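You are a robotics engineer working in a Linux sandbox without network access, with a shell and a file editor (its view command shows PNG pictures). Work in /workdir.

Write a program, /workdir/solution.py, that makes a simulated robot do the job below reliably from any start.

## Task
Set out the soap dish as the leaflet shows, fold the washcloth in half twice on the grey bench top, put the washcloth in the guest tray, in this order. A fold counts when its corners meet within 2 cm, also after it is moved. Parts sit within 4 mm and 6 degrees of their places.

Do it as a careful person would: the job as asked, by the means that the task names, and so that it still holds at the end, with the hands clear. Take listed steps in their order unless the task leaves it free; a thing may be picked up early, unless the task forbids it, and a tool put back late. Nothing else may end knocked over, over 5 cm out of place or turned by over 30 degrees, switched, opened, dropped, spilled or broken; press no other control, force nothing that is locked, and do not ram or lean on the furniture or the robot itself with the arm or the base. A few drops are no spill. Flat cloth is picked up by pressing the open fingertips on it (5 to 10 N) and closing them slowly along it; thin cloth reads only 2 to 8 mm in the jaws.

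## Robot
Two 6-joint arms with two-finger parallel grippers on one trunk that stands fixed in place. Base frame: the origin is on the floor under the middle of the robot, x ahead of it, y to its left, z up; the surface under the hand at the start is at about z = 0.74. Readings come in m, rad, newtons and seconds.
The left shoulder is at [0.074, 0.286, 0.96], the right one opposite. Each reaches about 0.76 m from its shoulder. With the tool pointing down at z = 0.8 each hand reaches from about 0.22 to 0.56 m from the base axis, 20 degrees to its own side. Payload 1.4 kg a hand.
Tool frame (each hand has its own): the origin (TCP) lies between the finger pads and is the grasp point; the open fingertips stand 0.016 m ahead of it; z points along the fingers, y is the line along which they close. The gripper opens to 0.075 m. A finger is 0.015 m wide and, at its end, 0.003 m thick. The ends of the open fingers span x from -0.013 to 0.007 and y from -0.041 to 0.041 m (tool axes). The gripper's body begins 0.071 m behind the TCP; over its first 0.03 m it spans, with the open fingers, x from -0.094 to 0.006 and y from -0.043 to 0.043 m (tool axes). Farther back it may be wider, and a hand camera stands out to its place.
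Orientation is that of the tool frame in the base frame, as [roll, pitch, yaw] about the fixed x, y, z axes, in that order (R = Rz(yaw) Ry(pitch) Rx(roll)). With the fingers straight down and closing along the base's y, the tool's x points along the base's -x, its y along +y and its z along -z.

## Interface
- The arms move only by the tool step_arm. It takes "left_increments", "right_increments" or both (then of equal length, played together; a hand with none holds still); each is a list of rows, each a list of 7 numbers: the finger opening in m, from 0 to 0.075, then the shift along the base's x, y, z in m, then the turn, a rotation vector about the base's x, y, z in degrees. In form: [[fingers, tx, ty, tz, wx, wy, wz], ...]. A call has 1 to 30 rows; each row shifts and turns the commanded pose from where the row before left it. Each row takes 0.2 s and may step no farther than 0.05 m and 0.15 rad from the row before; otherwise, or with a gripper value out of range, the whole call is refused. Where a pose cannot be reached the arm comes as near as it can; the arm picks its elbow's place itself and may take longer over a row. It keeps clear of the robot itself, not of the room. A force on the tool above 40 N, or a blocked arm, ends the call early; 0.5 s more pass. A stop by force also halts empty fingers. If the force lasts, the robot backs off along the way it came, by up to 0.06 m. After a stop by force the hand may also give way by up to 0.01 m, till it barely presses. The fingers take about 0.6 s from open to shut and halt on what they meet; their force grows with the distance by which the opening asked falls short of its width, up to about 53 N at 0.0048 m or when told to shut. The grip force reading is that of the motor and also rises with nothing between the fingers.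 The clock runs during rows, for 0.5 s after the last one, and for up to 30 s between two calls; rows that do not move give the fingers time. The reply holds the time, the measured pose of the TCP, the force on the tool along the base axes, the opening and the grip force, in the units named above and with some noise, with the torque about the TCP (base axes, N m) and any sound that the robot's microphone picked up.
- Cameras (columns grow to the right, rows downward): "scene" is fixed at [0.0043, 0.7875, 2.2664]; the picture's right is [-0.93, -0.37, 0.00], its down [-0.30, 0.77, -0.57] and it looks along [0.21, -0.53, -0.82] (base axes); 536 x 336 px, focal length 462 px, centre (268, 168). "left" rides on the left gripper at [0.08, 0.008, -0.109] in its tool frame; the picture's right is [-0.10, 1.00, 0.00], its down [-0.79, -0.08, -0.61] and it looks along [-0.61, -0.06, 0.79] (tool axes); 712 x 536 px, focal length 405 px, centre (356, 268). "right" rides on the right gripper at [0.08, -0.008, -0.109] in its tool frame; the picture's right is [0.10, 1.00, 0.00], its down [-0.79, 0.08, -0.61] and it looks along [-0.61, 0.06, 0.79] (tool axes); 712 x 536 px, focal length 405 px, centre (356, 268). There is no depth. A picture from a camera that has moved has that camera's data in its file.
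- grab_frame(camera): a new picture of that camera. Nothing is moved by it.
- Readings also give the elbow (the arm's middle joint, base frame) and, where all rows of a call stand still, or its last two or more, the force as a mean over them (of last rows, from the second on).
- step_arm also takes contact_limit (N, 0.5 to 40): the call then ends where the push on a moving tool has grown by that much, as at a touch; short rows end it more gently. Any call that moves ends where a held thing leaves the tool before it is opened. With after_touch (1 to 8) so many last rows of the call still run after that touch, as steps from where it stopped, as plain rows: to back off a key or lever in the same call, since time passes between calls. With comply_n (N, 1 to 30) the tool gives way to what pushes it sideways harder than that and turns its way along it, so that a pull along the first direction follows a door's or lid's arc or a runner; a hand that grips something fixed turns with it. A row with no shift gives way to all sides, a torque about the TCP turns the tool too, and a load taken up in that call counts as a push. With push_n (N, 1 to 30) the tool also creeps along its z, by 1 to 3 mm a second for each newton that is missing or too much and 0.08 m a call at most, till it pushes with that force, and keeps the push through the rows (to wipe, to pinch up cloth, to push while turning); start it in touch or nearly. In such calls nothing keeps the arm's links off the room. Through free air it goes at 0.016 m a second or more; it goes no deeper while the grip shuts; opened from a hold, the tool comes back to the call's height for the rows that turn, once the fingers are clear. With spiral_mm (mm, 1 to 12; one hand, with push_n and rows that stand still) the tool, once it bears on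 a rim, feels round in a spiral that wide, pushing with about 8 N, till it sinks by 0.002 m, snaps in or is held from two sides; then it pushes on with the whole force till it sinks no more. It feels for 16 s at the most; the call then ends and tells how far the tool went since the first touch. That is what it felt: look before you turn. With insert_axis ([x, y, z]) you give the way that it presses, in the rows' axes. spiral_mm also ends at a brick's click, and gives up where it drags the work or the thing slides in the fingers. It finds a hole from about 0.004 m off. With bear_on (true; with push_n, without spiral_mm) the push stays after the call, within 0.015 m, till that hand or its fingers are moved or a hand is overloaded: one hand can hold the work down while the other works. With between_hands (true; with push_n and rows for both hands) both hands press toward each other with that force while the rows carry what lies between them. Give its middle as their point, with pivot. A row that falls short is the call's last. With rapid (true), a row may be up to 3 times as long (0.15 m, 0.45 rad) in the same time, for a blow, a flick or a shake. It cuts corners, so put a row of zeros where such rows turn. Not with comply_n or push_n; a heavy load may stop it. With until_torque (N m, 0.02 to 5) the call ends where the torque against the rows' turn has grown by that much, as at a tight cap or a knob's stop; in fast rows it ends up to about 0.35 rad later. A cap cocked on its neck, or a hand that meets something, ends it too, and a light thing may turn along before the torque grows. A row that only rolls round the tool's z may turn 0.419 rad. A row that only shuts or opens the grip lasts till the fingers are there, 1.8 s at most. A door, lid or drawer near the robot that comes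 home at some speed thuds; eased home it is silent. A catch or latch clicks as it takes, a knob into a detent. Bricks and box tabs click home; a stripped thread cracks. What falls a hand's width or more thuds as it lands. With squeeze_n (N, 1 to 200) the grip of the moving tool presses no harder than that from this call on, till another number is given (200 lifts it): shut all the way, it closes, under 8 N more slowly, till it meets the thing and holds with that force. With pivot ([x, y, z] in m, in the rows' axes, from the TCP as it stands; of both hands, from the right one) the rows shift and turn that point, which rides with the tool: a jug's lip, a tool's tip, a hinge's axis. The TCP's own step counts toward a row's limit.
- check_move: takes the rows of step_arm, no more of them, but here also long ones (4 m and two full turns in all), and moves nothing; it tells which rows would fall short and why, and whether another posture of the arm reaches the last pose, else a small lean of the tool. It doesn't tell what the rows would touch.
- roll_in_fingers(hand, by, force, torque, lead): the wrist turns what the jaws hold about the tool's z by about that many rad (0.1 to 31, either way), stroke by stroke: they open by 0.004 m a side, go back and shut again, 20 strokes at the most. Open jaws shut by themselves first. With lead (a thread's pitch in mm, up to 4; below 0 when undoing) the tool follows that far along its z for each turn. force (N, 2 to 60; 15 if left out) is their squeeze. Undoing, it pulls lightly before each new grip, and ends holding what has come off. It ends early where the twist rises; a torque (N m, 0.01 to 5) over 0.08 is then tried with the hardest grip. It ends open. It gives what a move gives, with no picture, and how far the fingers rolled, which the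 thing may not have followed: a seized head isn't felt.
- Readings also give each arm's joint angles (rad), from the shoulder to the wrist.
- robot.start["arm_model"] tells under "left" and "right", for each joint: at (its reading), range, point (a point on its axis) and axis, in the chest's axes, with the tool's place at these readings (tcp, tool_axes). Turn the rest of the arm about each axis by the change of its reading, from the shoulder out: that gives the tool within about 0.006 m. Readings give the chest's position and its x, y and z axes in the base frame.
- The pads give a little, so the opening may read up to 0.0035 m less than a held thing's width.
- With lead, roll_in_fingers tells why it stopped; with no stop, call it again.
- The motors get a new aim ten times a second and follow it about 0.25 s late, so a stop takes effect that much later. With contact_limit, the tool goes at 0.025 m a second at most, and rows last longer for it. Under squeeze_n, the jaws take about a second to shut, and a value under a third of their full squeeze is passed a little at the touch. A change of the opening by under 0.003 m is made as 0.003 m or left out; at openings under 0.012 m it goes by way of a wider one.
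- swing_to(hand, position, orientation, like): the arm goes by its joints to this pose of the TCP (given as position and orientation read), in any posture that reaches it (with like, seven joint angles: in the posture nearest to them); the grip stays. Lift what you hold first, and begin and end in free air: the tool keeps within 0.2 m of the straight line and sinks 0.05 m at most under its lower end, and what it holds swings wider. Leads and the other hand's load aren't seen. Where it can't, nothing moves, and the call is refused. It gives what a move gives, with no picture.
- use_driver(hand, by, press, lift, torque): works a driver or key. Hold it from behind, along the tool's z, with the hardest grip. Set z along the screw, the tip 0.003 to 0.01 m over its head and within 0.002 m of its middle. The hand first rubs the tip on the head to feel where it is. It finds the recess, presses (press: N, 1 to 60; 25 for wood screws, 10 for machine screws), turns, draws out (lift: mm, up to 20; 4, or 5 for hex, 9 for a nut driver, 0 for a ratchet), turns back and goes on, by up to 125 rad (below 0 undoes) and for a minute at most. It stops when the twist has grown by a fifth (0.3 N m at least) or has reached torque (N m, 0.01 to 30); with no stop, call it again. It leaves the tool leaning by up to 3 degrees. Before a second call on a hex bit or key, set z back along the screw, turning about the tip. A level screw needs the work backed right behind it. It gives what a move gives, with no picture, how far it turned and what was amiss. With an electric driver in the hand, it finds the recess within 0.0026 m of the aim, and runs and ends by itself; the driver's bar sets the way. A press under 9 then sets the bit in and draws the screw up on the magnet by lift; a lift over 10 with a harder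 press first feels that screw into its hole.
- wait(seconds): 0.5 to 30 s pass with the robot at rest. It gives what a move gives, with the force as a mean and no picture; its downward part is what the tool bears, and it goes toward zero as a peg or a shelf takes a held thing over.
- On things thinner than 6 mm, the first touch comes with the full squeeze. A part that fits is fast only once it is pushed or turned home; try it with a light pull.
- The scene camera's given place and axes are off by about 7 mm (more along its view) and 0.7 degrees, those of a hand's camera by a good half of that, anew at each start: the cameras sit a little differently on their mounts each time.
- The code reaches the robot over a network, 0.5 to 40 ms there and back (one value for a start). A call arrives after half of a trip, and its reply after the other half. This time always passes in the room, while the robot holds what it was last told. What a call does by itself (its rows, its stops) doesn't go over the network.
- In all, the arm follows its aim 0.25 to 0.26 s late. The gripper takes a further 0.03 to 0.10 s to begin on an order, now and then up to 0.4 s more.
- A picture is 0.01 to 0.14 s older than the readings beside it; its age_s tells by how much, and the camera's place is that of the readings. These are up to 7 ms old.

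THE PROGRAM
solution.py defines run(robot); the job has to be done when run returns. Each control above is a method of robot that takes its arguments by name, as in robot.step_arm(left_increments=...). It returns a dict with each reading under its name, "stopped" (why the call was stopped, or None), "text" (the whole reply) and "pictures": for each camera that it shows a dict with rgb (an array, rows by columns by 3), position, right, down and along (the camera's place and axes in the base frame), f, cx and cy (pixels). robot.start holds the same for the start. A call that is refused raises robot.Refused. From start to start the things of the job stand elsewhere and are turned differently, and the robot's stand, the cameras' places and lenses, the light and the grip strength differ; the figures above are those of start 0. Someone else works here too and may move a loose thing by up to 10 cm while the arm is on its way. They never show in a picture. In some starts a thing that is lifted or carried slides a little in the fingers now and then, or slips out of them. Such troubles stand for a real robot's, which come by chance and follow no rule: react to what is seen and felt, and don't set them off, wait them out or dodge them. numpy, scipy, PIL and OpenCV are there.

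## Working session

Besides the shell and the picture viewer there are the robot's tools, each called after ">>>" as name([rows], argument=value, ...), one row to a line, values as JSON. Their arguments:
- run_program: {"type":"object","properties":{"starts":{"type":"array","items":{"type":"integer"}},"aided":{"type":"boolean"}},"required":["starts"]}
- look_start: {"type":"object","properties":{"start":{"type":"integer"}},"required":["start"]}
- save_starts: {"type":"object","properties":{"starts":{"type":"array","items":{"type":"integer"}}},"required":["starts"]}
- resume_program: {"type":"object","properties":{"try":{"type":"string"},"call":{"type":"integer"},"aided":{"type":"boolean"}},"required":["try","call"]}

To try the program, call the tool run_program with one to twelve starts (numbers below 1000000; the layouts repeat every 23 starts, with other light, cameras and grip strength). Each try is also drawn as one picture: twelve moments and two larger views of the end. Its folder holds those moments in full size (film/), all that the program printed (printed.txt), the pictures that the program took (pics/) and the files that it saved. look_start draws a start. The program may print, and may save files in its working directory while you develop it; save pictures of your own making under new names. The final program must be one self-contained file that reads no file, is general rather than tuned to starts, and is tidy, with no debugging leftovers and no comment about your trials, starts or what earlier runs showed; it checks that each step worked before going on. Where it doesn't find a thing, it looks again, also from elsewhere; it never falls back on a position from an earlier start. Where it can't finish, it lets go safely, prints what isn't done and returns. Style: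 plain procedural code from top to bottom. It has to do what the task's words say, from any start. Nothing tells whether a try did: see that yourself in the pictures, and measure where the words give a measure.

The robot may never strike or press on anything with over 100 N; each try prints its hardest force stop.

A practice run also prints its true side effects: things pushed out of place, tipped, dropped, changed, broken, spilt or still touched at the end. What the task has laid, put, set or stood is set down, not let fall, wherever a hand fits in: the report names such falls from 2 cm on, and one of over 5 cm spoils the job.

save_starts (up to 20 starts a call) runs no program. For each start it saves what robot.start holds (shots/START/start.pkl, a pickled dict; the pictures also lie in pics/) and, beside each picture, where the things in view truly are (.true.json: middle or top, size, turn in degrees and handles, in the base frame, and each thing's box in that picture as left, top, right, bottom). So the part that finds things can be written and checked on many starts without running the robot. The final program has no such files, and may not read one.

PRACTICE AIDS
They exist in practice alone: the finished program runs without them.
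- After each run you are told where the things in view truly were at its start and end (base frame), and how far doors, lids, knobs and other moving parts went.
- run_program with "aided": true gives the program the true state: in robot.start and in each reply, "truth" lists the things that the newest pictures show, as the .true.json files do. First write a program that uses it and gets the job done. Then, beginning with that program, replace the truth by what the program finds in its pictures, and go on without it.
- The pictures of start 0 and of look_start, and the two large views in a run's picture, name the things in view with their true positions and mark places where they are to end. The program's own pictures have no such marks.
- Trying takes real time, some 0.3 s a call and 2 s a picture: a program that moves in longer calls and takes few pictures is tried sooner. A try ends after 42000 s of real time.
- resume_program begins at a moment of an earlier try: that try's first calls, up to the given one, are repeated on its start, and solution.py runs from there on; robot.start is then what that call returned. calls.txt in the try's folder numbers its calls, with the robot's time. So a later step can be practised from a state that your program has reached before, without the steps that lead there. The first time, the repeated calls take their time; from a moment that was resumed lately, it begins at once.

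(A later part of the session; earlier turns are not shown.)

```bash
cd /workdir; cat src/40_parts.py
```

```text
# ------------------------------------------------------------------ choosing how to take a part

LEANS = np.arange(-20, 36, 5) * DEG
SIDES = (0, -3, 3, -6, 6)   # sideways tilts that a grip may have, in degrees
GRIP_HEIGHT = {"dish": 0.008, "rest": 0.011, "soap": 0.009}   # of the fingertips above a part's foot
SEAT = {"dish": TRAY_FLOOR, "rest": TRAY_FLOOR + 0.004, "soap": TRAY_FLOOR + 0.026}   # its foot in the tray
RIM = {"dish": DECK, "rest": TRAY_FLOOR + 0.0185, "soap": TRAY_FLOOR + 0.026}          # what it has to clear


def grip_on(name, lean, flip=0.0, side=0.0, height=0.0):
    """The fingertips' pose in a part's own frame."""
    return (max(height, GRIP_HEIGHT[name]) + 0.007 * abs(np.sin(lean))) * UP, tool_axes(flip, lean, side)


def grip_costs(hand, name, poses, sides=(0,), spare=0.0):
    """For each pose of a part and each lean: the cost of the best grip in reach, and its flip and side tilt.
    It costs more where a joint has less room than spare, or the camera gets near the robot's stand."""
    choices = np.array([(flip, side * DEG) for flip in (0, np.pi) for side in sides])
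    grips = [grip_on(name, lean, *choice) for lean in LEANS for choice in choices]
    tips = [compose(pose, grip) for pose in poses for grip in grips]
    room = np.minimum(joints_for(hand, tips)[1], joints_for(hand, [raised(tip, 0.035) for tip in tips])[1])
    room = room.reshape(len(poses), len(LEANS), len(choices))
    costs = (abs(choices[:, 1]) / (2 * DEG) + ((LEANS[:, None] - 5 * DEG) / (22 * DEG)) ** 2
             + np.where(room > 0.015, 0.1 / (abs(room) + 0.05) + 20 * np.maximum(spare - room, 0), np.inf))
    costs += np.maximum(-camera_room(hand, tips), 0).reshape(costs.shape) / 0.002
    return costs.min(2), choices[costs.argmin(2)]


def clearance(without):
    """For each cell of the grid, how far it is to the bench's edges and to all things but this one."""
    free = ~BENCH["taken"] & (bench_margin(GRID) > -0.015)
    for name in THINGS.keys() - {without}:
        free &= beside(name) > 0
    return ndimage.distance_transform_edt(free) * CELL


def seat_of(name, tray):
    return compose(tray, flat_pose(0, POCKET_Y, SEAT[name], 0))


def at_seat(name):
    return np.linalg.norm((THINGS[name][0] - seat_of(name, THINGS["tray"])[0])[:2]) < 0.02


def plan_carry(name):
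    """The hand and lean for a part, and the free spot to take it to first if it can't go to the tray at once."""
    take = {hand: grip_costs(hand, name, [THINGS[name]], SIDES)[0][0] for hand in HANDS}
    put = grip_costs("right", name, [seat_of(name, THINGS["tray"])], SIDES + (-9, 9))[0][0]
    put += np.maximum(LEANS - 15 * DEG, 0) / (2.5 * DEG)   # with more lean the camera sees too little of the seat
    plans = [((take["right"] + put).min(), "right", LEANS[(take["right"] + put).argmin()], None)]
    free = clearance(name)[::10, ::10]
    cells = GRID[::10, ::10]
    near = (free > 0.055) & (abs(cells[..., 0] - 0.44) < 0.145) & (cells[..., 1] > THINGS["tray"][0][1])
    near &= np.linalg.norm(cells - ARM["right"]["point"][0][:2], axis=2) < 0.62
    spots = [flat_pose(*cell, BENCH_Z, yaw) for cell in cells[near] for yaw in np.arange(0, np.pi, 15 * DEG)]
    if spots and plans[0][0] > 3.5 and not at_seat(name):
        there = {hand: grip_costs(hand, name, spots, spare=0.1)[0] for hand in HANDS}
        onwards = (there["right"] + put).min(1) + np.repeat(0.1 / np.minimum(free[near], 0.08), 12)
        for hand in HANDS:
            costs = take[hand] + there[hand] + onwards[:, None]
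            spot, lean = np.unravel_index(costs.argmin(), costs.shape)
            plans.append((costs.min() + 2, hand, LEANS[lean], spots[spot]))
    cost, *plan = min(plans, key=lambda plan: plan[0])
    dbg("plan", name, [(round(float(p[0]), 1), p[1], round(p[2] / DEG), p[3] and ps(p[3])) for p in plans])
    return plan if np.isfinite(cost) else None


# ------------------------------------------------------------------ moving a part

def holds(hand, name):
    return abs(ARM[hand]["width"] - SHAPES[name]["size"][1] + 0.001) < 0.006


def take_part(hand, name, lean):
    """Grips a part and lifts it a little. Gives its pose in the hand, or None."""
    pose, again = THINGS[name], at_seat(name)
    flip, side = grip_costs(hand, name, [pose], SIDES + (-9, 9))[1][0, abs(LEANS - lean).argmin()]
    aloft = not again and (pose[0][2] > BENCH_Z + 0.006 or pose[1][2, 2] < np.cos(15 * DEG))
    height = RIM[name] + 0.003 + BENCH_Z - pose[0][2] if again else 0.012 * aloft
    grip = grip_on(name, lean, flip, side, height)
    park(OTHER[hand])
    ARM[hand]["grip"] = OPEN if again else min(OPEN, SHAPES[name]["size"][1] + 0.02)
    travel(hand, raised(compose(pose, grip), 0.045), 0.85)
    for above in (0.022, 0.0):
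        view = still_look(hand)
        found = measure(view, name, pose, 0.02) or (aloft and fit_aslant(view, name, pose[0]))
        seen = found and turned_like(found["pose"], pose)
        if seen and apart(seen, pose) < (0.06 if aloft else 0.025):
            pose = seen if seen[1][2, 2] < np.cos(15 * DEG) else levelled(seen, seen[0][2])
        elif not again:
            return back_off(hand)
        dbg("take", name, ps(pose), "hand", ps(hand_pose(hand)))
        move({hand: raised(compose(pose, grip), above)}, 0.008, 0.0015)
    MARKS.pop(name, None)
    dbg("grip at", (hand_pose(hand)[0] - compose(pose, grip)[0]) * 1000, miss(hand, compose(pose, grip)))
    set_grip(hand, 0.0, 8, squeeze_n=25)
    dbg("width", ARM[hand]["width"])
    if not holds(hand, name):
        return let_go(hand)
    held = compose(inverse(hand_pose(hand)), pose)
    move({hand: raised(hand_pose(hand), 0.03)}, 0.01)
    upright = inverse(grip_on(name, lean, flip))
    held = part_in_hand(still_look(hand), name, (held[0] * [1, 0, 1], upright[1]))
    if held and inverse(held)[0][2] > grip[0][2] + 0.009:   # it has slid down to the very tips, so it is put back
        dbg("slid", inverse(held)[0][2] - grip[0][2])
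        move({hand: compose(pose, inverse(held))}, 0.005, touching=True)
        held = None
    return held or let_go(hand)


def part_in_hand(view, name, held, thorough=True):
    """Measures anew how a part lies in the hand; None if it is gone."""
    if not holds(view["camera"], name):
        return None
    part, spread = compose(view["hand"], held), np.r_[0.005, 0.003, 0.003, 1.5 * DEG, 5 * DEG, 2 * DEG]
    depth = max(SHAPES[name]["size"][2] - inverse(held)[0][2], 0)   # of the grip
    slips = [(shift, LEVEL) for shift in (0 * X, -0.01 * X, 0.01 * X, -0.45 * depth * UP, -0.88 * depth * UP)]
    slips += [(0 * X, turn(pitch * Y)) for pitch in (-0.2, 0.2)]
    for count, share in ((1, 0.6), (len(slips), 0.42))[thorough:]:
        starts = [compose(part, slip) for slip in slips[:count]]
        found = best_fit(view, name, starts, spread, 0.005, {}, share, 15)
        if found:
            dbg("held", name, compose(inverse(part), found["pose"])[0] * 1000, turn_of(part[1].T @ found["pose"][1]) / DEG)
            return compose(inverse(view["hand"]), found["pose"])
    return held


def let_go(hand):
    set_grip(hand, OPEN, 4)
    back_off(hand)


def hand_for(hand, goal, held):
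    """The fingertips' pose that puts the held part at the goal, tipped sideways if it is out of reach otherwise."""
    for side in (0, -2, 2, -4, 4, -6, 6, -9, 9):
        tipped = goal[0] + 0.029 * abs(side) * DEG * UP, goal[1] @ turn(side * DEG * X)
        pose = compose(tipped, inverse(held))
        if in_reach(hand, [pose, raised(pose, 0.02)], 0.005):
            return pose
    return None


def carry(hand, name, held, goal, height):
    """Takes the held part to this height over the goal, turned the way that is in reach. Gives that goal."""
    def ease(end):
        pose = compose(end, inverse(held))
        facing = abs(wrap(yaw_of(pose[1]) + np.pi - bearing(hand, end[0]))) < 2.1
        return (joints_for(hand, [pose])[1][0] + (hand_for(hand, end, held) is not None) + facing
                + 2 * (camera_room(hand, [pose])[0] > -0.01))

    goal = max(goal, compose(goal, flat_pose(0, 0, 0, np.pi)), key=ease)
    end = raised(hand_for(hand, goal, held) or compose(goal, inverse(held)), height)
    way = np.array([tip_pose(hand, q)[0][:2] for q in np.linspace(ARM[hand]["q"], lifted_joints(hand, end), 12)])
    clear = (np.linalg.norm(GRID[BENCH["taken"]] - way[:, None], axis=2) < 0.06).sum() < 50
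    travel(hand, end, 0.797 if clear else 0.83)   # low, in case it slips
    THINGS[name] = compose(hand_pose(hand), held)
    return goal


def set_on_bench(hand, name, held, spot):
    """Sets the held part down at a spot, or beside it if something has come to lie there."""
    for _ in range(4):
        spot = carry(hand, name, held, spot, 0.025)
        held = part_in_hand(still_look(hand), name, held)
        if not held:
            break
        THINGS[name] = spot
        move({hand: raised(compose(spot, inverse(held)), -0.005)}, 0.005, touching=True)
        dbg("set on bench", compose(hand_pose(hand), held)[0][2] - BENCH_Z)
        if compose(hand_pose(hand), held)[0][2] < BENCH_Z + 0.008:
            break
        BENCH["taken"] |= np.linalg.norm(GRID - spot[0][:2], axis=2) < 0.04
        cells = GRID[(clearance(name) > 0.055) & (GRID[..., 0] > 0.31)]
        spot = np.r_[min(cells, key=lambda cell: np.linalg.norm(cell - spot[0][:2] + [0.02, 0])), BENCH_Z], spot[1]
    let_go(hand)
    return bool(held)


def draw_pose(hand, name, outwards, behind):
    """The pose of the shut fingertips behind a part or on it, and their tilt; None if that is out of reach."""
    (position, axes), size = THINGS[name], SHAPES[name]["size"]
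    if behind:
        spot = position + (size[1] / 2 + 0.022) * outwards + 0.012 * UP
    else:
        spot = position - 0.2 * size[0] * axes[:, 0] * (axes[:, 0] @ outwards)
        spot[2] += 0.007 if name == "dish" else size[2] + 0.003
    yaw = bearing(hand, spot)
    for tilt in np.arange(*((24, 47) if behind else (15, 66)), 2) * DEG:
        # Far out the hand lies so low that its camera has to be at its side.
        for roll in [wrap(yaw_of(axes) - yaw, np.pi)] if tilt < 48 * DEG else [-np.pi / 2, np.pi / 2]:
            pose = tipped((spot, tool_axes(yaw + roll)), heading(yaw), tilt)
            if in_reach(hand, [pose, raised(pose, 0.02)], 0.06 if tilt < 40 * DEG else 0.0):
                return pose, tilt
    return None


def plan_draw(name):
    """How to slide a part into reach: the hand, its pose, the shift, and whether it hooks behind the part.
    A pressed fingertip draws a part along its length only, since sideways it would tip it over."""
    (position, axes), free, plans = THINGS[name], clearance(name), []
    lengths = np.array([0.04, 0.06, 0.08, 0.1])
    for angle in np.arange(0, 360, 15):
        outwards, behind = axes @ heading(angle * DEG), name != "dish" and angle % 180 == 90
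        if outwards[0] < 0.2 or not (behind or name == "dish" or abs(wrap(angle, 180)) <= 30):
            continue
        ends = [(position - length * outwards, axes) for length in lengths]
        room = np.minimum.accumulate([free[tuple(((end[0][:2] - GRID[0, 0]) // CELL).astype(int))] for end in ends])
        costs = np.min([grip_costs(hand, name, ends)[0].min(1) for hand in HANDS] + [np.full(4, 12.0)], axis=0)
        costs += lengths / 0.04 + np.maximum(0.05 - room, 0) / 0.005 + 2 * abs(np.sin(angle * DEG))
        for hand in HANDS:
            start = draw_pose(hand, name, outwards, behind)
            if start and outwards @ heading(bearing(hand, position)) > 0.3:
                plans.append((costs.min() + (start[1] / (25 * DEG)) ** 2, hand, start[0],
                              -(lengths[costs.argmin()] + 0.01) * outwards, behind))
    dbg("draws", [(round(float(p[0]), 1), p[1], p[3][:2].round(3).tolist(), p[4]) for p in sorted(plans, key=lambda p: p[0])[:3]])
    return min(plans, key=lambda plan: plan[0])[1:] if plans else None


def draw_nearer(name):
    """Slides a part that is out of reach towards the robot with the shut fingertips."""
    plan, (position, axes) = plan_draw(name), THINGS[name]
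    if not plan:
        return
    hand, pose, shift, behind = plan
    park(OTHER[hand])
    ARM[hand]["grip"] = OPEN
    travel(hand, (pose[0] - (0.075 if behind else 0.045) * pose[1][:, 2] + 0.02 * UP, pose[1]), 0.85)
    found = measure(still_look(hand), name, THINGS[name], 0.02)
    if not found:
        return back_off(hand)
    pose = pose[0] + found["pose"][0] - position, pose[1]
    set_grip(hand, 0.0, 4, squeeze_n=25)
    move({hand: raised(pose, 0.022 if behind else 0.008)}, 0.01, 0.003)
    move({hand: pose}, 0.005, touching=True)
    if not behind:
        press([hand], 4)
    dbg("draw", name, hand, shift, ps(hand_pose(hand)), pose[0], pose[1][:, 2])
    end = (pose if behind else hand_pose(hand))[0] + shift
    move({hand: (end, pose[1])}, 0.005, touching=True, push=0 if behind else 4)
    dbg("drawn", ps(hand_pose(hand)))
    if behind:
        move({hand: raised((end - 0.008 * unit(shift), pose[1]), 0.02)}, 0.008)
    move({hand: (hand_pose(hand)[0] - 0.02 * pose[1][:, 2] + 0.04 * UP, pose[1])}, 0.01)
    set_grip(hand, OPEN, 3)
    MARKS.pop(name, None)
    THINGS[name] = position + shift - 0.01 * unit(shift), axes


# ------------------------------------------------------------------ seating a part

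def around(name, tray, part=None):
    """The tray and the parts that come before this one, in their places; also this one, if its pose is given."""
    things = {"tray": tray} | {other: seat_of(other, tray) for other in PARTS[:PARTS.index(name)]}
    return things | {name: part} if part else things


def without(things, name):
    return {other: pose for other, pose in things.items() if other != name}


def tray_in_view(view, things, anew):
    """The tray's pose as a close picture shows it; with anew it may have been shifted a little."""
    tray, spread = things["tray"], np.r_[0.003, 0.003, 0.002, 0.5 * DEG, 0.5 * DEG, 0.7 * DEG] * (2 if anew else 0.5)
    starts = [tray]
    if anew:
        starts += [compose(tray, (shift, LEVEL)) for shift in (0.012 * Y, -0.012 * Y, 0.008 * X, -0.008 * X)]
    found = best_fit(view, "tray", starts, spread, 0.007 if anew else 0.0025, without(things, "tray"), 0.5, 40)
    dbg("tray in view", found and (compose(inverse(tray), found["pose"])[0] * 1000, turn_of(tray[1].T @ found["pose"][1]) / DEG))
    return found and found["pose"]


def tray_by_dish(view, things, anew):
    """The tray's pose as the dish in its pocket shows it."""
    spread = np.r_[0.003, 0.003, 0.002, 0.5 * DEG, 0.5 * DEG, 0.7 * DEG] * (1.5 if anew else 0.5)
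    found = best_fit(view, "dish", [things["dish"]], spread, 0.005 if anew else 0.003, without(things, "dish"), 0.55, 22)
    dbg("dish in view", found and (compose(inverse(things["dish"]), found["pose"])[0] * 1000, turn_of(things["dish"][1].T @ found["pose"][1]) / DEG))
    return found and compose(found["pose"], inverse(flat_pose(0, POCKET_Y, SEAT["dish"], 0)))


def look_at_seat(hand, name, job, anew=False):
    """Measures the held part and its seat in one picture and notes them in job; False if one of them is gone."""
    view = still_look(hand)
    job["held"] = part_in_hand(view, name, job["held"], anew)
    if not job["held"]:
        return False
    part, seen = compose(view["hand"], job["held"]), None
    if anew or name == "dish":
        seen = tray_in_view(view, around(name, job["tray"], part), anew)
    if name != "dish":
        seen = tray_by_dish(view, around(name, seen or job["tray"], part), anew) or seen
    job["tray"] = seen or job["tray"]
    seat = seat_of(name, job["tray"])
    if name == "soap":
        seat = compose(seat, (ASKEW["rest"][:3] * [0.6, 0.6, 0], yaw_matrix(0.6 * ASKEW["rest"][5])))
    job.update(part=part, seat=turned_like(seat, part))
    job["lies"] = compose(inverse(job["seat"]), part)
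    dbg("lies", name, job["lies"][0] * 1000, turn_of(job["lies"][1]) / DEG, true_lie(name))
    return bool(seen) or not anew


def hand_over_seat(hand, job, lie):
    """The fingertips' pose that gives the held part this pose in its seat's frame."""
    goal = compose(job["seat"], lie)
    return hand_for(hand, goal, job["held"]) or compose(goal, inverse(job["held"]))


def hover(hand, name, job, lie):
    move({hand: hand_over_seat(hand, job, lie)}, 0.008, 0.0015)
    return look_at_seat(hand, name, job)


def line_up(hand, name, job, lie, within):
    """Nudges the held part, at its present height, till the pictures show it over this place."""
    for _ in range(4):
        shift = job["seat"][1] @ (lie[0] - job["lies"][0]) * [1, 1, 0]
        yaw = wrap(yaw_of(lie[1]) - yaw_of(job["lies"][1]))
        astray = np.linalg.norm([*shift, 0.04 * yaw])
        if astray < within:
            break
        if astray > 0.006:
            move({hand: (hand_pose(hand)[0] + shift, yaw_matrix(yaw) @ hand_pose(hand)[1])}, 0.008, 0.0015)
        else:
            nudge(hand, job["part"][0], shift, yaw)
        if not look_at_seat(hand, name, job):
            return False
    return True


def sink(hand, name, job, heights):
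    """Lowers the held part straight down, by way of these heights over its seat, and looks where it has got to."""
    start, height = hand_pose(hand), job["lies"][0][2]
    for lower in heights:
        settle(hand, raised(start, lower - height), 0.0011)
    return look_at_seat(hand, name, job)


def lower_dish(hand, job):
    """Dips a corner of the dish into the pocket and slides it against both walls. Let go, it then drops in."""
    half = SHAPES["dish"]["size"] / 2

    def dipped(corner, height, gap=0.0045):
        axes, low = turn([-8 * DEG * corner[1], 5 * DEG * corner[0], 0]), corner * half
        return low - axes @ low - gap * corner + height * UP, axes

    def ease(corner):
        poses = [compose(compose(job["seat"], dipped(corner, 0.005, gap)), inverse(job["held"])) for gap in (0.0045, -0.006)]
        return min(*joints_for(hand, poses)[1], 0.1) - max(np.arccos(-poses[0][1][2, 2]) - 25 * DEG, 0) / 4

    def depth():
        return compose(job["lies"], (corner * half, LEVEL))[0][2]

    corner = max((x * X + y * Y for x in (1, -1) for y in (1, -1)), key=ease)
    over, inside = dipped(corner, 0.012), dipped(corner, 0.0022)
    dbg("corner", corner, ease(corner), over[0] * 1000)
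    for _ in range(3):
        if not (hover(hand, "dish", job, over) and line_up(hand, "dish", job, over, 0.0015)
                and sink(hand, "dish", job, [inside[0][2]])):
            return
        if depth() < 0.0048:
            break
    for beyond in (0.003, 0.007, 0.012):
        short = (corner * -job["lies"][0])[:2]
        dbg("low corner", depth() * 1000, short * 1000)
        if short.max() < 0.0002 or depth() > 0.0065:
            break
        way = corner * np.r_[np.maximum(short, 0) + np.where(short > 0.0002, beyond, 0.002), 0]
        nudge(hand, job["part"][0], job["seat"][1] @ way * [1, 1, 0] + (0.0025 - depth()) * UP)
        if not look_at_seat(hand, "dish", job, True):
            break


def lower_rest(hand, job):
    """Lowers the rest till it is well inside the dish, with the fingertips still above the rim."""
    depth, aim = RIM["rest"] - SEAT["rest"], 0.0
    for _ in range(4):
        over = aim * X + (depth + 0.003) * UP, LEVEL
        if not (hover(hand, "rest", job, over) and line_up(hand, "rest", job, over, 0.001)):
            return
        before = job["held"]
        if not sink(hand, "rest", job, [depth, 0.0065]):
            return
        risen = (before[1].T @ job["held"][1])[2, 0]   # its front end, if the rim has tipped it in the fingers
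        if abs(risen) > 0.07:
            aim -= 0.002 * np.sign(risen)
        elif job["lies"][0][2] < depth - 0.004:
            line_up(hand, "rest", job, (0 * X, LEVEL), 0.0013)
            return


def lower_soap(hand, job):
    over = 0.005 * UP, LEVEL
    if hover(hand, "soap", job, over) and line_up(hand, "soap", job, over, 0.0015) and sink(hand, "soap", job, [0.0015]):
        line_up(hand, "soap", job, over, 0.0011)


def set_in_tray(hand, name, held):
    """Takes the held part to its seat, lines it up in pictures that show both, lowers it and lets go."""
    job, depth = {"held": held}, RIM[name] - SEAT[name]
    for last in (False, True):
        job["tray"] = THINGS["tray"]
        carry(hand, name, job["held"], seat_of(name, job["tray"]), depth + 0.035)
        if look_at_seat(hand, name, job, True) or not job["held"] or last:
            break
        back_off(hand)
        find_tray_with(OTHER[hand])
    if job["held"] and hover(hand, name, job, ((depth + 0.016) * UP, LEVEL)):
        {"dish": lower_dish, "rest": lower_rest, "soap": lower_soap}[name](hand, job)
    let_go(hand)
    if job["held"]:
        THINGS[name] = job["seat"]
        note_tray(job["tray"])
    return bool(job["held"])


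def note_tray(pose):
    """The tray slides easily; once it has, it is a new landmark."""
    if apart(pose, THINGS["tray"], 0.1) > 0.005:
        MARKS.pop("tray", None)
        THINGS["tray"] = levelled(pose, BENCH_Z)


def find_tray_with(hand):
    """Looks for the tray near its last place, with the hand that holds nothing."""
    guess = THINGS["tray"]
    for distance in (0.42, 0.36):
        found = measure(go_look(hand, guess[0], distance, lean=-20 * DEG, floor=0.88), "tray", guess, 0.14)
        if found:
            guess = found["pose"]
    note_tray(guess)
    park(hand)


def fits_at_seat(view, name):
    """Fits a part as if it sat in its seat, on the rim, and with each end or side on the rim.
    For each of these: the share of its edges that fit, and its shift and turn from the seat."""
    tray = tray_in_view(view, around(name, THINGS["tray"], seat_of(name, THINGS["tray"])), True)
    if not tray:
        return None
    note_tray(tray)
    if name != "dish":
        tray = tray_by_dish(view, around(name, tray, seat_of(name, tray)), True) or tray
    seat, rise, size = seat_of(name, tray), RIM[name] - SEAT[name], SHAPES[name]["size"]
    lies = [(0 * UP, LEVEL), (rise * UP, LEVEL)]
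    lies += [(0.004 * way + rise / 2 * UP, turn(np.cross(way, UP) * rise / abs(way @ size))) for way in (X, -X, Y, -Y)]
    spread = np.r_[0.003, 0.003, 0.002, 1.5 * DEG, 1.5 * DEG, 3 * DEG]
    fits = [fit(view, name, compose(seat, lie), spread, 0.005, around(name, tray)) for lie in lies]
    if not all(fits):
        return None
    lies = [compose(inverse(seat), found["pose"]) for found in fits]
    return np.array([np.r_[found["share"], lie[0], turn_of(lie[1])] for found, lie in zip(fits, lies)])


def is_seated(name, slack):
    """Looks from two sides whether a part sits in its place, and notes where it is; None if it doesn't show there."""
    tables = []
    for swing, lean in np.array([(15, -20), (-30, 10), (50, -5)]) * DEG:
        view = go_look("right", seat_of(name, THINGS["tray"])[0], 0.2, swing, lean, above=10 * DEG, floor=0.83)
        table = fits_at_seat(view, name) if view else None
        if table is not None:
            tables.append(table)
        elif not tables:
            find_tray_with("right")
        if len(tables) == 2:
            break
    if not tables:
        return None
    table = np.mean(tables, axis=0)
    best = table[np.argmax(table[:, 0] + 0.03 * (np.arange(len(table)) == 0))]
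    dbg("seated", name, len(tables), table[:, 0].round(2), best[1:4] * 1000, best[4:] / DEG, true_lie(name))
    if best[0] < {"dish": 0.5, "rest": 0.3, "soap": 0.42}[name]:
        return None
    ASKEW[name] = best[1:]
    THINGS[name] = compose(seat_of(name, THINGS["tray"]), (best[1:4], turn(best[4:])))
    astray = best[1:3] + {"dish": 0, "rest": 0.5 * ASKEW["dish"][:2], "soap": -0.5 * ASKEW["rest"][:2]}[name]
    within = {"dish": 0.0032, "rest": 0.003, "soap": 0.0024}[name]
    return bool(max(np.linalg.norm(astray) / within, best[3] / 0.0035, np.linalg.norm(best[4:6]) / (3.2 * DEG),
                    abs(best[6]) / (4 * DEG)) < slack)


def fit_aslant(view, name, place):
    """The best fit of a part that lies on something near this place, at any height and slope."""
    slopes = [turn(slope) for slope in (0 * X, 0.25 * X, -0.25 * X, 0.25 * Y, -0.25 * Y, 0.6 * X, -0.6 * X)]
    pivot = 0.7 * SHAPES[name]["size"][2] * UP
    guesses = [pose for level in (0.008, 0.028) for pose in candidates([view], name, 2, place, 0.12, BENCH_Z + level)]
    starts = [compose(guess, (pivot - slope @ pivot, slope)) for guess in guesses for slope in slopes]
    spread = np.r_[0.008, 0.008, 0.006, 6 * DEG, 6 * DEG, 5 * DEG]
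    return starts and best_fit(view, name, starts, spread, 0.007, around(name, THINGS["tray"]), least_share(name, starts[0][0]), 30)


def find_aslant(name, place):
    """Looks for a part that has fallen onto the tray or the cloth near this place, till two pictures agree on it."""
    hand, seen = nearest_hand(place), []
    for swing in np.array([-25, 35, -60, 5]) * DEG:
        view = go_look(hand, np.r_[place[:2], BENCH_Z + 0.02], 0.25, swing, above=10 * DEG)
        found = view and fit_aslant(view, name, place)
        if found and any(apart(turned_like(found["pose"], pose), pose, 0.04) < 0.012 for pose in seen):
            THINGS[name] = found["pose"]
            dbg("found aslant", name, ps(found["pose"]), np.arccos(found["pose"][1][2, 2]) / DEG)
            return True
        if found:
            seen.append(found["pose"])
            place = found["pose"][0]
        elif swing > 0 and not seen:
            break
    return False


def find_again(name, aslant=False):
    """Looks for a part that isn't in the hand: near its last place, then all over the bench, the tray and the cloth.
    With aslant, or near the cloth, it is first taken to lie on something."""
    last, heap = THINGS[name], cloth_outline([look("scene")], work_place(), span=0.36)
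    places = [seat_of(name, THINGS["tray"])[0], well_middle()] + ([heap["middle"]] if heap else [])
    aslant = aslant or (heap and np.linalg.norm((last[0] - heap["middle"])[:2]) < 0.16)
    if aslant and find_aslant(name, last[0]):
        return True
    if confirm(name, levelled(last, BENCH_Z)) or (not aslant and find_aslant(name, last[0])) or find(name):
        return True
    return any(find_aslant(name, place) for place in places)


def bring_to_tray(name):
    """Takes a part from where it is to its seat, by way of a nearer spot if need be. Tells whether it may lie there."""
    for attempt in range(12):
        plan = plan_carry(name)
        if plan:
            hand, lean, spot = plan
            held = take_part(hand, name, lean)
            if held and spot and set_on_bench(hand, name, held, spot):
                continue
            if held and not spot and set_in_tray(hand, name, held):
                return True
        else:
            draw_nearer(name)
        if at_seat(name):
            return True
        if not find_again(name, attempt % 3 == 2):
            break
    return False


def set_out(name):
    """Sets a part in its place, and sets it anew while the pictures show it askew."""
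    for slack in (1.0, 1.0, 1.0, 1.1, 1.2, 1.3, 1.5):
        if not bring_to_tray(name):
            break
        seated = is_seated(name, slack)
        if seated:
            return True
        if seated is None and not find_again(name):
            break
    return False
```

```bash
cd /workdir; cat src/60_job.py
```

```text
# ------------------------------------------------------------------ the job

def see_to_cloth():
    """Folds the cloth and lays it in the tray; if it gets there untidy, takes it out and begins anew.
    Tells what is left undone, or None."""
    for slack, last in ((1.05, False), (1.1, False), (1.2, True)):
        box = fold_twice()
        if not box:
            return "the washcloth isn't folded, nor in the tray"
        stowed = put_in_tray(box)
        checkpoint("stowed")
        if stowed and is_stowed(*stowed, slack):
            return None
        if stowed and not last:
            shake_out(stowed[0])
    return "the washcloth doesn't lie neatly folded in the tray"


def do_job():
    """Takes the steps in their order. Tells what is left undone, or None."""
    if not survey():
        return "the tray or a part of the soap dish wasn't found, so nothing is set out or folded"
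    checkpoint("survey")
    for name in PARTS:
        if not set_out(name):
            return f"the {name} isn't in its place, and the washcloth isn't folded, nor in the tray"
        checkpoint(name)
    checkpoint("parts")
    undone = see_to_cloth()
    if not (is_seated("soap", 1.6) or is_seated("soap", 1.6) or set_out("soap")):
        return "the soap isn't in its place" + (f", and {undone}" if undone else "")
    return undone


def clear_hands():
    """Sets down whatever a hand still holds, and takes both hands away."""
    for hand in HANDS:
        if ARM[hand]["grip"] == 0 and ARM[hand]["width"] > 0.002:
            position, axes = hand_pose(hand)
            move({hand: (np.r_[position[:2], BENCH_Z + 0.008], axes)}, 0.01, touching=True, contact_limit=10)
            let_go(hand)
    for hand in HANDS:
        park(hand)


def run(robot):
    set_up(robot)
    try:
        undone = do_job()
    except robot.Refused as refusal:
        undone = f"the job was broken off, because a call was refused ({refusal})"
    clear_hands()
    print(f"Not done: {undone}." if undone else "The soap dish is set out, and the folded washcloth lies in the tray.")
```

```bash
cd /workdir; sed -n 1,420p src/50_cloth.py
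```

```text
# ------------------------------------------------------------------ seeing the cloth

SIDE = 0.272    # of the cloth when it lies flat
FINE = 0.001    # cell of its outline
BLUNT = 12      # the cost of taking a place on the outline that is no corner

# By the number of its folds: the size of the cloth's outline; how far that size, its sides and its corners
# may be off; and the level of its edge.
FOLDED_SIZE = np.array([(0.277, 0.277), (0.140, 0.281), (0.144, 0.136)])
FOLDED_PLAY = np.array([(0.0055, 0.0055, 0.008, 0.009), (0.007, 0.013, 0.018, 0.018), (0.013, 0.011, 0.013, 0.016)])
EDGE_LEVEL = (0.002, 0.006, 0.012)
CORNERS_APART = (0.0, 0.0155, 0.019)   # the most that is put up with, by the number of folds


def cloth_outline(views, middle, level=0.002, span=0.3):
    """The outline of the green patch near middle that all the views agree on: points 1 mm apart,
    anticlockwise, and for each whether it is the cloth's own edge and not that of a view."""
    grid = grid_over(middle[:2] - span, middle[:2] + span, FINE)
    green, seen = np.ones(grid.shape[:2], bool), np.zeros(grid.shape[:2], bool)
    for view in views:
        view = view | {"blind": ndimage.maximum_filter(view["blind"], 15)}
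        tone, shown = from_above(view, cv2.blur(shade(view, GREEN), (3, 3)), BENCH_Z + level, grid)
        green &= (tone > 0.27) | (shown == 0)
        seen |= shown > 0
    mask = cv2.morphologyEx((green & seen).astype(np.uint8), cv2.MORPH_CLOSE, np.ones((3, 3)))
    _, labels, stats, centres = cv2.connectedComponentsWithStats(cv2.morphologyEx(mask, cv2.MORPH_OPEN, np.ones((3, 3))))
    pieces = (stats[:, cv2.CC_STAT_AREA] > 800) & (np.linalg.norm(centres * FINE - span, axis=1) < 0.2)
    mask = (pieces[labels] & (labels > 0)).astype(np.uint8)
    if not mask.any():
        return None
    mask |= cv2.fillConvexPoly(0 * mask, cv2.convexHull(cv2.findNonZero(mask)), 1) & ~seen
    contour = max(cv2.findContours(mask, cv2.RETR_EXTERNAL, cv2.CHAIN_APPROX_NONE)[0], key=cv2.contourArea)
    if cv2.contourArea(contour) * FINE ** 2 < 0.004:
        return None
    columns, rows = contour[::-1 if cv2.contourArea(contour, True) > 0 else 1, 0].T
    points = ndimage.gaussian_filter1d(grid[rows, columns], 1.0, axis=0, mode="wrap")
    along = np.cumsum(np.linalg.norm(points - np.roll(points, 1, 0), axis=1))
    even = np.searchsorted(along, np.arange(0, along[-1], FINE))
    sure = ndimage.minimum_filter(seen, 7, mode="constant")[rows, columns]
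    return {"points": points[even], "sure": sure[even], "area": cv2.contourArea(contour) * FINE ** 2,
            "middle": np.r_[(points.min(0) + points.max(0)) / 2, BENCH_Z]}


def grip_points(outline):
    """The outline's corners, and some places between them: for each its index and place, its heading into
    the cloth, and how unlike a square's corner it is."""
    points = outline["points"] @ [1, 1j]
    legs = {count: (np.roll(points, -count) - points, np.roll(points, count) - points) for count in (12, 32)}
    near, far = (np.angle(behind / (ahead + 1e-9)) % (2 * np.pi) for ahead, behind in legs.values())
    costs = (np.maximum(near - 95 * DEG, 0) / (15 * DEG)) ** 2 + ((far - 90 * DEG) / (25 * DEG)) ** 2
    sharp = (near + far == ndimage.minimum_filter1d(near + far, 41, mode="wrap")) & (np.maximum(near, far) < 135 * DEG)
    blunt = (np.arange(len(points)) % 30 == 0) & (far < 190 * DEG) & ~ndimage.maximum_filter1d(sharp, 41, mode="wrap")
    usable = ndimage.minimum_filter1d(outline["sure"], 25, mode="wrap") & (bench_margin(outline["points"]) > -0.005)
    return [{"index": i, "place": np.r_[outline["points"][i], BENCH_Z], "inwards": np.angle(legs[32][0][i]) + far[i] / 2,
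             "cost": min(costs[i], 7) if sharp[i] else BLUNT} for i in np.flatnonzero((sharp | blunt) & usable)]


def edge_cost(outline, first, second):
    """How unlike one of the cloth's edges the outline is, from one grip point anticlockwise to another."""
    points = np.roll(outline["points"] @ [1, 1j], -first["index"])
    points = points[:(second["index"] - first["index"]) % len(points) + 1] - points[0]
    bulge, excess = (points / np.exp(1j * np.angle(points[-1]))).imag, len(points) * FINE - SIDE - 0.008
    better, worse = sorted([first["cost"], second["cost"]])
    return max(120 * excess, -10 * excess) - 28 * bulge.min() + 90 * bulge.max() + 0.6 * better + 0.5 * worse


def box_of(outline, yaw=0.0):
    """The four straight sides that follow an outline, as a box whose x axis is near yaw: its pose, size and
    corners (near right, far right, far left, near left), and how far the outline strays from it."""
    points = outline["points"]
    angle = cv2.minAreaRect((points * 1000).astype(np.float32))[2] * DEG
    axes = yaw_matrix(yaw + wrap(angle - yaw, np.pi / 2))[:2, :2]
    local = points @ axes
    low, high = local.min(0), local.max(0)
    lines = {}
    for axis in (0, 1):
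        inner = outline["sure"] & (abs(local[:, 1 - axis] - (low + high)[1 - axis] / 2) < 0.42 * (high - low)[1 - axis])
        for end, edge in ((-1, low[axis]), (1, high[axis])):
            side = local[inner & (abs(local[:, axis] - edge) < 0.25 * (high - low)[axis])]
            lines[axis, end] = np.polyfit(side[:, 1 - axis], side[:, axis], 1) if len(side) > 30 else (0.0, edge)
    corners = []
    for sx, sy in ((-1, -1), (1, -1), (1, 1), (-1, 1)):
        (a, b), (c, d) = lines[0, sx], lines[1, sy]
        corners.append(axes @ np.linalg.solve([[1, -a], [-c, 1]], [b, d]))
    corners = np.c_[corners, np.full(4, BENCH_Z)]
    along, across = np.array([[-1, 1, 1, -1], [-1, -1, 1, 1]]) @ corners / 2
    both = unit(along) + unit(np.cross(across, UP))
    strays = [abs(cv2.pointPolygonTest(corners[:, :2].astype(np.float32), point, True))
              for point in points[outline["sure"]].tolist()]
    return {"pose": (corners.mean(0), yaw_matrix(np.arctan2(both[1], both[0]))), "corners": corners,
            "size": np.linalg.norm([along, across], axis=1), "stray": max(strays, default=1.0),
            "gaps": np.linalg.norm(points - corners[:, None, :2], axis=2).min(1)}


def lies_folded(box, folds, slack=1.0):
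    """Whether a box is that of the cloth with so many neat folds."""
    return (np.r_[abs(box["size"] - FOLDED_SIZE[folds]), box["stray"], box["gaps"].max()] < slack * FOLDED_PLAY[folds]).all()


def layer_corners(view, rough, outwards):
    """The corners of a fold's layers that show from above, in the two outward axes at the rough corner:
    those that stand out farthest either way, and the one where the innermost edges meet."""
    cell, low = 0.0005, -0.075
    local = grid_over((low, low), (0.03, 0.03), cell)
    tones, shown = from_above(view, np.dstack([view["log"][..., 1], shade(view, GREEN)]), rough[2], rough[:2] + local @ outwards)
    green = local[ndimage.binary_opening((tones[..., 1] > 0.27) & (shown > 0), iterations=3)]
    if not len(green):
        return None
    corners = green[(green @ [[1, 0.35], [0.35, 1]]).argmax(0)]
    outer, lines = corners.diagonal(), []
    slopes, along = np.arange(-0.24, 0.25, 0.015), np.arange(-0.06, -0.015, cell)
    for axis in (0, 1):
        sharp, broad = (ndimage.gaussian_filter1d(tones[..., 0], width, axis, 1) for width in (1.3, 4.0))
        steps = np.clip(sharp - broad, -0.02, 0.02) * (ndimage.minimum_filter(shown, 21) > 0)
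        offsets = outer[axis] + np.arange(-0.045, 0.003, cell)
        places = np.broadcast_arrays(offsets[:, None, None] + slopes[:, None] * along, outer[1 - axis] + along)
        score = abs(ndimage.map_coordinates(steps, (np.array(places[::1 - 2 * axis]) - low) / cell, order=1).mean(2))
        edges = np.argwhere((score > 0.0065) & (score == ndimage.maximum_filter(score, (13, 99))))
        offset, slope = (offsets[edges[0, 0]], slopes[edges[0, 1]]) if len(edges) else (outer[axis], 0.0)
        lines.append((slope, offset - slope * outer[1 - axis]))
    (a, b), (c, d) = lines
    return np.r_[corners, [np.linalg.solve([[1, -a], [-c, 1]], [b, d])]]


def corners_apart(box, folds, floor=0.0):
    """How far apart the layers end at the far corners of a folded cloth's box, as seen from straight above."""
    gaps = []
    for side in (-1, 1)[:3 - folds]:
        outwards = box["pose"][1].T[:2] * [[1], [side]]
        rough = box["corners"][2 if side > 0 else 1] + (floor + EDGE_LEVEL[folds]) * UP
        hand = nearest_hand(rough)
        ARM[hand]["grip"], swing = 0.0, 120 * DEG if hand == "left" else -120 * DEG
        view = go_look(hand, rough - 0.014 * outwards.sum(0), 0.25, swing, -16.5 * DEG, above=21 * DEG, floor=0.83)
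        corners = layer_corners(view, rough, outwards[:, :2]) if view else None
        gaps.append(np.inf if corners is None else cdist(corners, corners).max())
        dbg("APART", folds, hand, gaps[-1], rough, yaw_of(box["pose"][1]), view and view["pose"][0] - rough, corner_log("apart"))
    return max(gaps)


def is_neat(box, folds, slack):
    return lies_folded(box, folds, slack) and corners_apart(box, folds) < slack * CORNERS_APART[folds]


def look_at_cloth(middle, folds):
    """The cloth's outline in pictures from both hands, with the fingers shut and out of the way."""
    for _ in range(3):
        views = []
        for hand in HANDS:
            ARM[hand]["grip"] = 0.0
            views.append(go_look(hand, np.r_[middle[:2], BENCH_Z], 0.42 - 0.05 * folds, lean=-25 * DEG, above=(5 + 4 * folds) * DEG))
        outline = cloth_outline([view for view in views if view], middle, EDGE_LEVEL[folds])
        if not outline or np.linalg.norm((outline["middle"] - middle)[:2]) < 0.06:
            break
        middle = outline["middle"]
    dbg("BOX", folds, bx(outline and box_of(outline)), outline and outline["area"] / SIDE ** 2, cloth_log(f"look {folds}"))
    return outline


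def find_cloth(folds=0):
    """Looks for the cloth where the fixed camera shows it, and then all over the bench."""
    for hand in HANDS:
        park(hand)
    middle = work_place()
    rough = cloth_outline([look("scene")], middle, span=0.36)
    for place in ([rough["middle"]] if rough else []) + [middle, middle - 0.15 * Y, middle + 0.15 * Y]:
        outline = look_at_cloth(place, folds)
        if outline:
            return outline
    return None


def work_place():
    """The middle of the part of the bench that both hands reach and that has room for the flat cloth."""
    position, axes = THINGS["tray"]
    tray_edge = position[1] + abs(axes[1, :2]) @ SHAPES["tray"]["size"][:2] / 2
    y = min(max(0.02, tray_edge + SIDE / 2 + 0.04), BENCH["left"] - SIDE / 2 - 0.03)
    return np.array([max(BENCH["front"] + 0.165, 0.41), y, BENCH_Z])


def fold_place():
    """Where the middle of the first fold is laid down, with the rest of the cloth beyond it."""
    return np.array([max(BENCH["front"] + 0.05, 0.345), work_place()[1], BENCH_Z])


# ------------------------------------------------------------------ handling the cloth

def clears_stand(hand, pose):
    """Whether the hand's camera and wrist keep ahead of the robot's own stand, or above it."""
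    tcp, joints, _ = chain(hand, joints_for(hand, [pose])[0][0])
    camera = tcp[0] + tcp[1] @ (ARM[hand]["camera"][0] + TIP)
    return (camera[0] > 0.2 or camera[2] > 0.885) and (joints[3, 0] > 0.19 or joints[3, 2] > 0.93)


def pinch_pose(hand, point, yaw, least=10 * DEG):
    """The fingertips' pose for a pinch at this point, leaning as little as the reach allows; or None."""
    for lean in [*np.arange(least, 33 * DEG, 2 * DEG), 4 * DEG]:
        pose = point, tool_axes(yaw, lean)
        if in_reach(hand, [pose, raised(pose, 0.06)], 0.06) and clears_stand(hand, pose):
            return pose
    return None


def glide(stops, step=0.02, **options):
    """Takes the fingertips through these poses without a halt, tipping the tools where the reach needs it.
    If the call is cut short, they go on from where they are."""
    last, paths = {hand: hand_pose(hand) for hand in stops[0]}, {hand: [] for hand in stops[0]}
    for stop in stops:
        count = 1 + int(max(apart(last[hand], pose, 0.18) for hand, pose in stop.items()) / step)
        for hand, pose in stop.items():
            paths[hand] += [lifted_joints(hand, between(last[hand], pose, (i + 1) / count)) for i in range(count)]
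        last = stop
    for _ in range(3):
        if follow(paths, **options):
            break
        reached = sum(np.linalg.norm(path - ARM[hand]["q"], axis=1) for hand, path in paths.items()).argmin()
        paths = {hand: path[reached:] for hand, path in paths.items()}


def shifted(poses, shift):
    return {hand: (pose[0] + shift, pose[1]) for hand, pose in poses.items()}


def holds_cloth(hands):
    return all(ARM[hand]["width"] > 0.001 for hand in hands)


def hover_over(hand, pose, opening, level=0.002, height=0.06):
    """Goes over a place where the cloth is to be pinched, and gives its outline as seen from there."""
    ARM[hand]["grip"] = opening
    travel(hand, raised(pose, height), 0.84)
    return cloth_outline([still_look(hand)], pose[0], level)


def poise(poses):
    """Brings the fingertips to these poses with care that both stand equally high."""
    move(poses, 0.012)
    for slack in (0.0015, 0.0015, 0.0018, 0.0022, 0.003):
        off = {hand: joints_for(hand, [pose])[0] for hand, pose in poses.items() if apart(hand_pose(hand), pose, 0.12) > slack}
        if off:
            follow(off)


def shut_slowly(hands):
    widths = {hand: min(ARM[hand]["width"], ARM[hand]["grip"]) for hand in hands}
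    steps = np.arange(1, 3 + max(max(widths.values()) - 0.012, 0) // 0.004) * 0.004
    return send({hand: still_rows(list(np.where(width - steps > 0.0119, width - steps, 0.0)) + [0.0, 0.0])
                 for hand, width in widths.items()}, squeeze_n=200)


def pinch(poses, thickness=0.003, force=7):
    """Presses the open fingertips on the cloth and closes them slowly along it."""
    poise(shifted(poses, (thickness + 0.007) * UP))
    dbg("over", pinch_log(poses))
    move(shifted(poses, (thickness - 0.002) * UP), 0.005, touching=True)
    for _ in range(3):
        press(poses, force)
        dbg("pressed", pinch_log(poses))
        if shut_slowly(poses):
            break
    dbg("closed", pinch_log(poses))
    for hand in poses:
        ARM[hand]["grip"] = 0.0
    return holds_cloth(poses)


def release(hands, opening=0.03):
    """Opens the fingers on cloth that lies on something, and draws them back clear of it."""
    for hand in hands:
        ARM[hand]["grip"] = opening
    for _ in range(2):
        if send({hand: still_rows([opening] * 3) for hand in hands}):
            break
    poses = {hand: hand_pose(hand) for hand in hands}
    glide([{hand: (pose[0] + 0.06 * UP - 0.07 * pose[1][:, 2] * [1, 1, 0], pose[1]) for hand, pose in poses.items()}], 0.014)


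def drape(ends, way, path):
    """Lays down cloth that hangs from the hands, so that it trails behind them. They go along way to the
    poses ends; path tells how far before and how high over these they pass."""
    stops = [shifted(ends, height * UP - before * way) for before, height in path]
    glide(stops[:1], rest=3)
    dbg("hanging", cloth_log("hanging"), [ps(hand_pose(hand)) for hand in ends])
    glide(stops[1:], 0.015)
    dbg("draped", pinch_log(stops[-1]), cloth_log("draped"))
    held = holds_cloth(ends)
    release(ends)
    return held


def path_onto_bench(length, thickness):
    """A path for drape that drags the lower edge a good way, so that no corner stays tucked under."""
    return [(length + 0.1, length + 0.038), (length + 0.06, length - 0.004), (length, length - 0.032),
            (0.04, 0.04), (0.0, 0.008 + thickness)]


# ------------------------------------------------------------------ spreading the cloth

def corner_grip(hand, corner, way):
    """How to pinch a corner so that it lies untwisted once the hands have drawn the cloth along way:
    the cost, pose and opening of the pinch and the hand's last heading; None if out of reach."""
    side, opening = 1 if hand == "left" else -1, 0.03 if corner["cost"] < BLUNT else 0.045
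    for cost, across in enumerate(np.array([45, 70, -45, 90, 20, 0, -20]) * DEG):   # best across an edge
        twist, last = side * way[0] * across, 90 * DEG + way[0] * (45 * DEG - across)
        inset = 0.022 + 0.003 * abs(np.sin(2 * twist)) + (opening / 2 - 0.018) * np.sin(twist) ** 2
        point = corner["place"] + inset * heading(corner["inwards"] - 10 * DEG * np.sin(2 * twist))
        pose = last < 120 * DEG and pinch_pose(hand, point, corner["inwards"] + twist)
        if pose:
            return {"cost": 0.3 * cost, "pose": pose, "opening": opening, "last": -side * np.clip(last, 40 * DEG, 90 * DEG)}
    return None


def arm_points(hand, pose):
    """Points along the forearm and round the hand, with the fingertips at this pose."""
    joints = chain(hand, joints_for(hand, [pose])[0][0])[1]
    body = pose[0] + np.array([(0, 0, 0), (-0.06, 0, -0.1), (0.06, 0, -0.12)]) @ pose[1].T
    return np.r_[np.linspace(joints[2], joints[3], 5), joints[4:], body]


def out_of_the_way(left, right):
    """The left hand's pose, leant away and moved aside as little as leaves room for a pinch by the right hand."""
    taken = np.r_[arm_points("right", right), arm_points("right", raised(right, 0.06))]
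    points = np.linspace(left[0], np.r_[right[0][:2], left[0][2]] + 0.22 * Y, 11)
    poses = [left] + [(point, tool_axes(-80 * DEG, 38 * DEG)) for point in points]
    return next((pose for pose in poses if in_reach("left", [pose]) and clears_stand("left", pose)
                 and cdist(arm_points("left", pose), taken).min() > 0.125), poses[-1])


def blame_on(point, doubts):
    """doubts lists places with what counts against taking them."""
    return sum(blame for place, blame in doubts if np.linalg.norm(point["place"] - place) < 0.03)


def choose_corners(outline, doubts):
    """The two places of the outline that most likely are the ends of one of the cloth's edges, and the way to draw them."""
    edges, plans = [], []
    for ends in permutations(grip_points(outline), 2):
        if 0.16 < np.linalg.norm(ends[0]["place"] - ends[1]["place"]) < SIDE + 0.025:
            edges.append((edge_cost(outline, *ends) + sum(blame_on(end, doubts) for end in ends), ends))
    for (cost, ends), sign in product(sorted(edges, key=lambda edge: edge[0])[:20], (-1, 1)):
        corners = dict(zip(HANDS, ends[::-sign]))
        across = unit(corners["left"]["place"] - corners["right"]["place"])[1]
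        left, right = (across > -0.1 and corner_grip(hand, corners[hand], sign * X) for hand in HANDS)
        if left and right:
            start = raised(left["pose"], 0.025)
            drag = np.linalg.norm(out_of_the_way(start, right["pose"])[0] - start[0])
            plans.append((cost + 0.2 * (left["cost"] + right["cost"]) + 3 * drag - 0.7 * across, corners, sign * X))
    dbg("pairs", [(round(float(p[0]), 1), p[1]["left"]["place"][:2].round(3).tolist(), p[1]["right"]["place"][:2].round(3).tolist(), int(p[2][0])) for p in sorted(plans, key=lambda p: p[0])[:3]])
    return min(plans, key=lambda plan: plan[0])[1:] if plans else None


def corner_near(outline, corner):
    """The grip point of a closer look that stands for this corner: the corner as it was if a finger hides it."""
    if not outline:
        return None
    near = [(point["cost"] + (np.linalg.norm(point["place"] - corner["place"]) / 0.018) ** 2, point)
            for point in grip_points(outline)]
    if np.linalg.norm(outline["points"][~outline["sure"]] - corner["place"][:2], axis=1).min(initial=1) < 0.013:
        near.append((BLUNT - 2, corner))
    cost, point = min(near, key=lambda entry: entry[0], default=(np.inf, None))
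    return point if cost < 2 * BLUNT else None


def pinch_corner(hand, corner, way):
    """Goes over a corner, chooses the pinch anew from what shows there, and lifts the corner a little.
    Gives the hand's heading for laying it down, or None."""
    grip = corner_grip(hand, corner, way)
    for _ in range(3):
        corner = corner_near(hover_over(hand, grip["pose"], grip["opening"]), corner)
        grip = corner and corner_grip(hand, corner, way)
        dbg("corner", hand, corner and (corner["place"][:2], round(corner["inwards"] / DEG), round(float(corner["cost"]), 1)), grip and (ps(grip["pose"]), round(grip["last"] / DEG)))
        if not grip:
            break
        ARM[hand]["grip"] = grip["opening"]
        pinch({hand: grip["pose"]})
        glide([{hand: raised(grip["pose"], 0.025)}], 0.01)
        if holds_cloth([hand]):
            return grip["last"]
    return None


def take_corners(corners, way):
    """Pinches one corner after the other. Gives the last headings of the hands that got theirs, and lets go
    unless both did."""
    park("right")
    yaws = {}
    for hand in HANDS:
        if yaws:
            glide([{"left": out_of_the_way(hand_pose("left"), corner_grip(hand, corners[hand], way)["pose"])}], 0.012)
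            dbg("aside", cloth_log("aside"))
        yaw = pinch_corner(hand, corners[hand], way)
        if yaw is None:
            release(["left"])
            break
        yaws[hand] = yaw
    return yaws


def trail_out(hand):
    """Lays down cloth that hangs from one hand, drawn out aslant so that its corners show."""
    side = 1 if hand == "left" else -1
    way = heading(side * 140 * DEG)
    park(OTHER[hand])
    drape({hand: (work_place() + 0.17 * way, tool_axes(-side * 50 * DEG, 10 * DEG))}, way,
          [(0.34, 0.37), (0.31, 0.3), (0.12, 0.09), (0.0, 0.012)])


def spread(yaws, way):
    """Lifts the cloth by the two held corners, stretches their edge and draws it down flat onto the bench.
    Gives the places where these corners then lie."""
    middle = work_place()

    def parted(half, x=0.38, z=BENCH_Z + 0.3):
        lean = np.interp(half, (0.05, 0.11), (30, 16)) * DEG
        return {hand: (np.array([x, middle[1] + side * half, z]), tool_axes(yaws[hand], lean)) for hand, side in zip(HANDS, (1, -1))}

    half = min(np.linalg.norm(hand_pose("left")[0] - hand_pose("right")[0]) / 2, 0.106)
    glide([{hand: raised(hand_pose(hand), 0.08) for hand in HANDS}, parted(half)])
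    while half < 0.165 and holds_cloth(HANDS) and (hand_pose("left")[0] - hand_pose("right")[0])[1] / 2 > half - 0.003:
```

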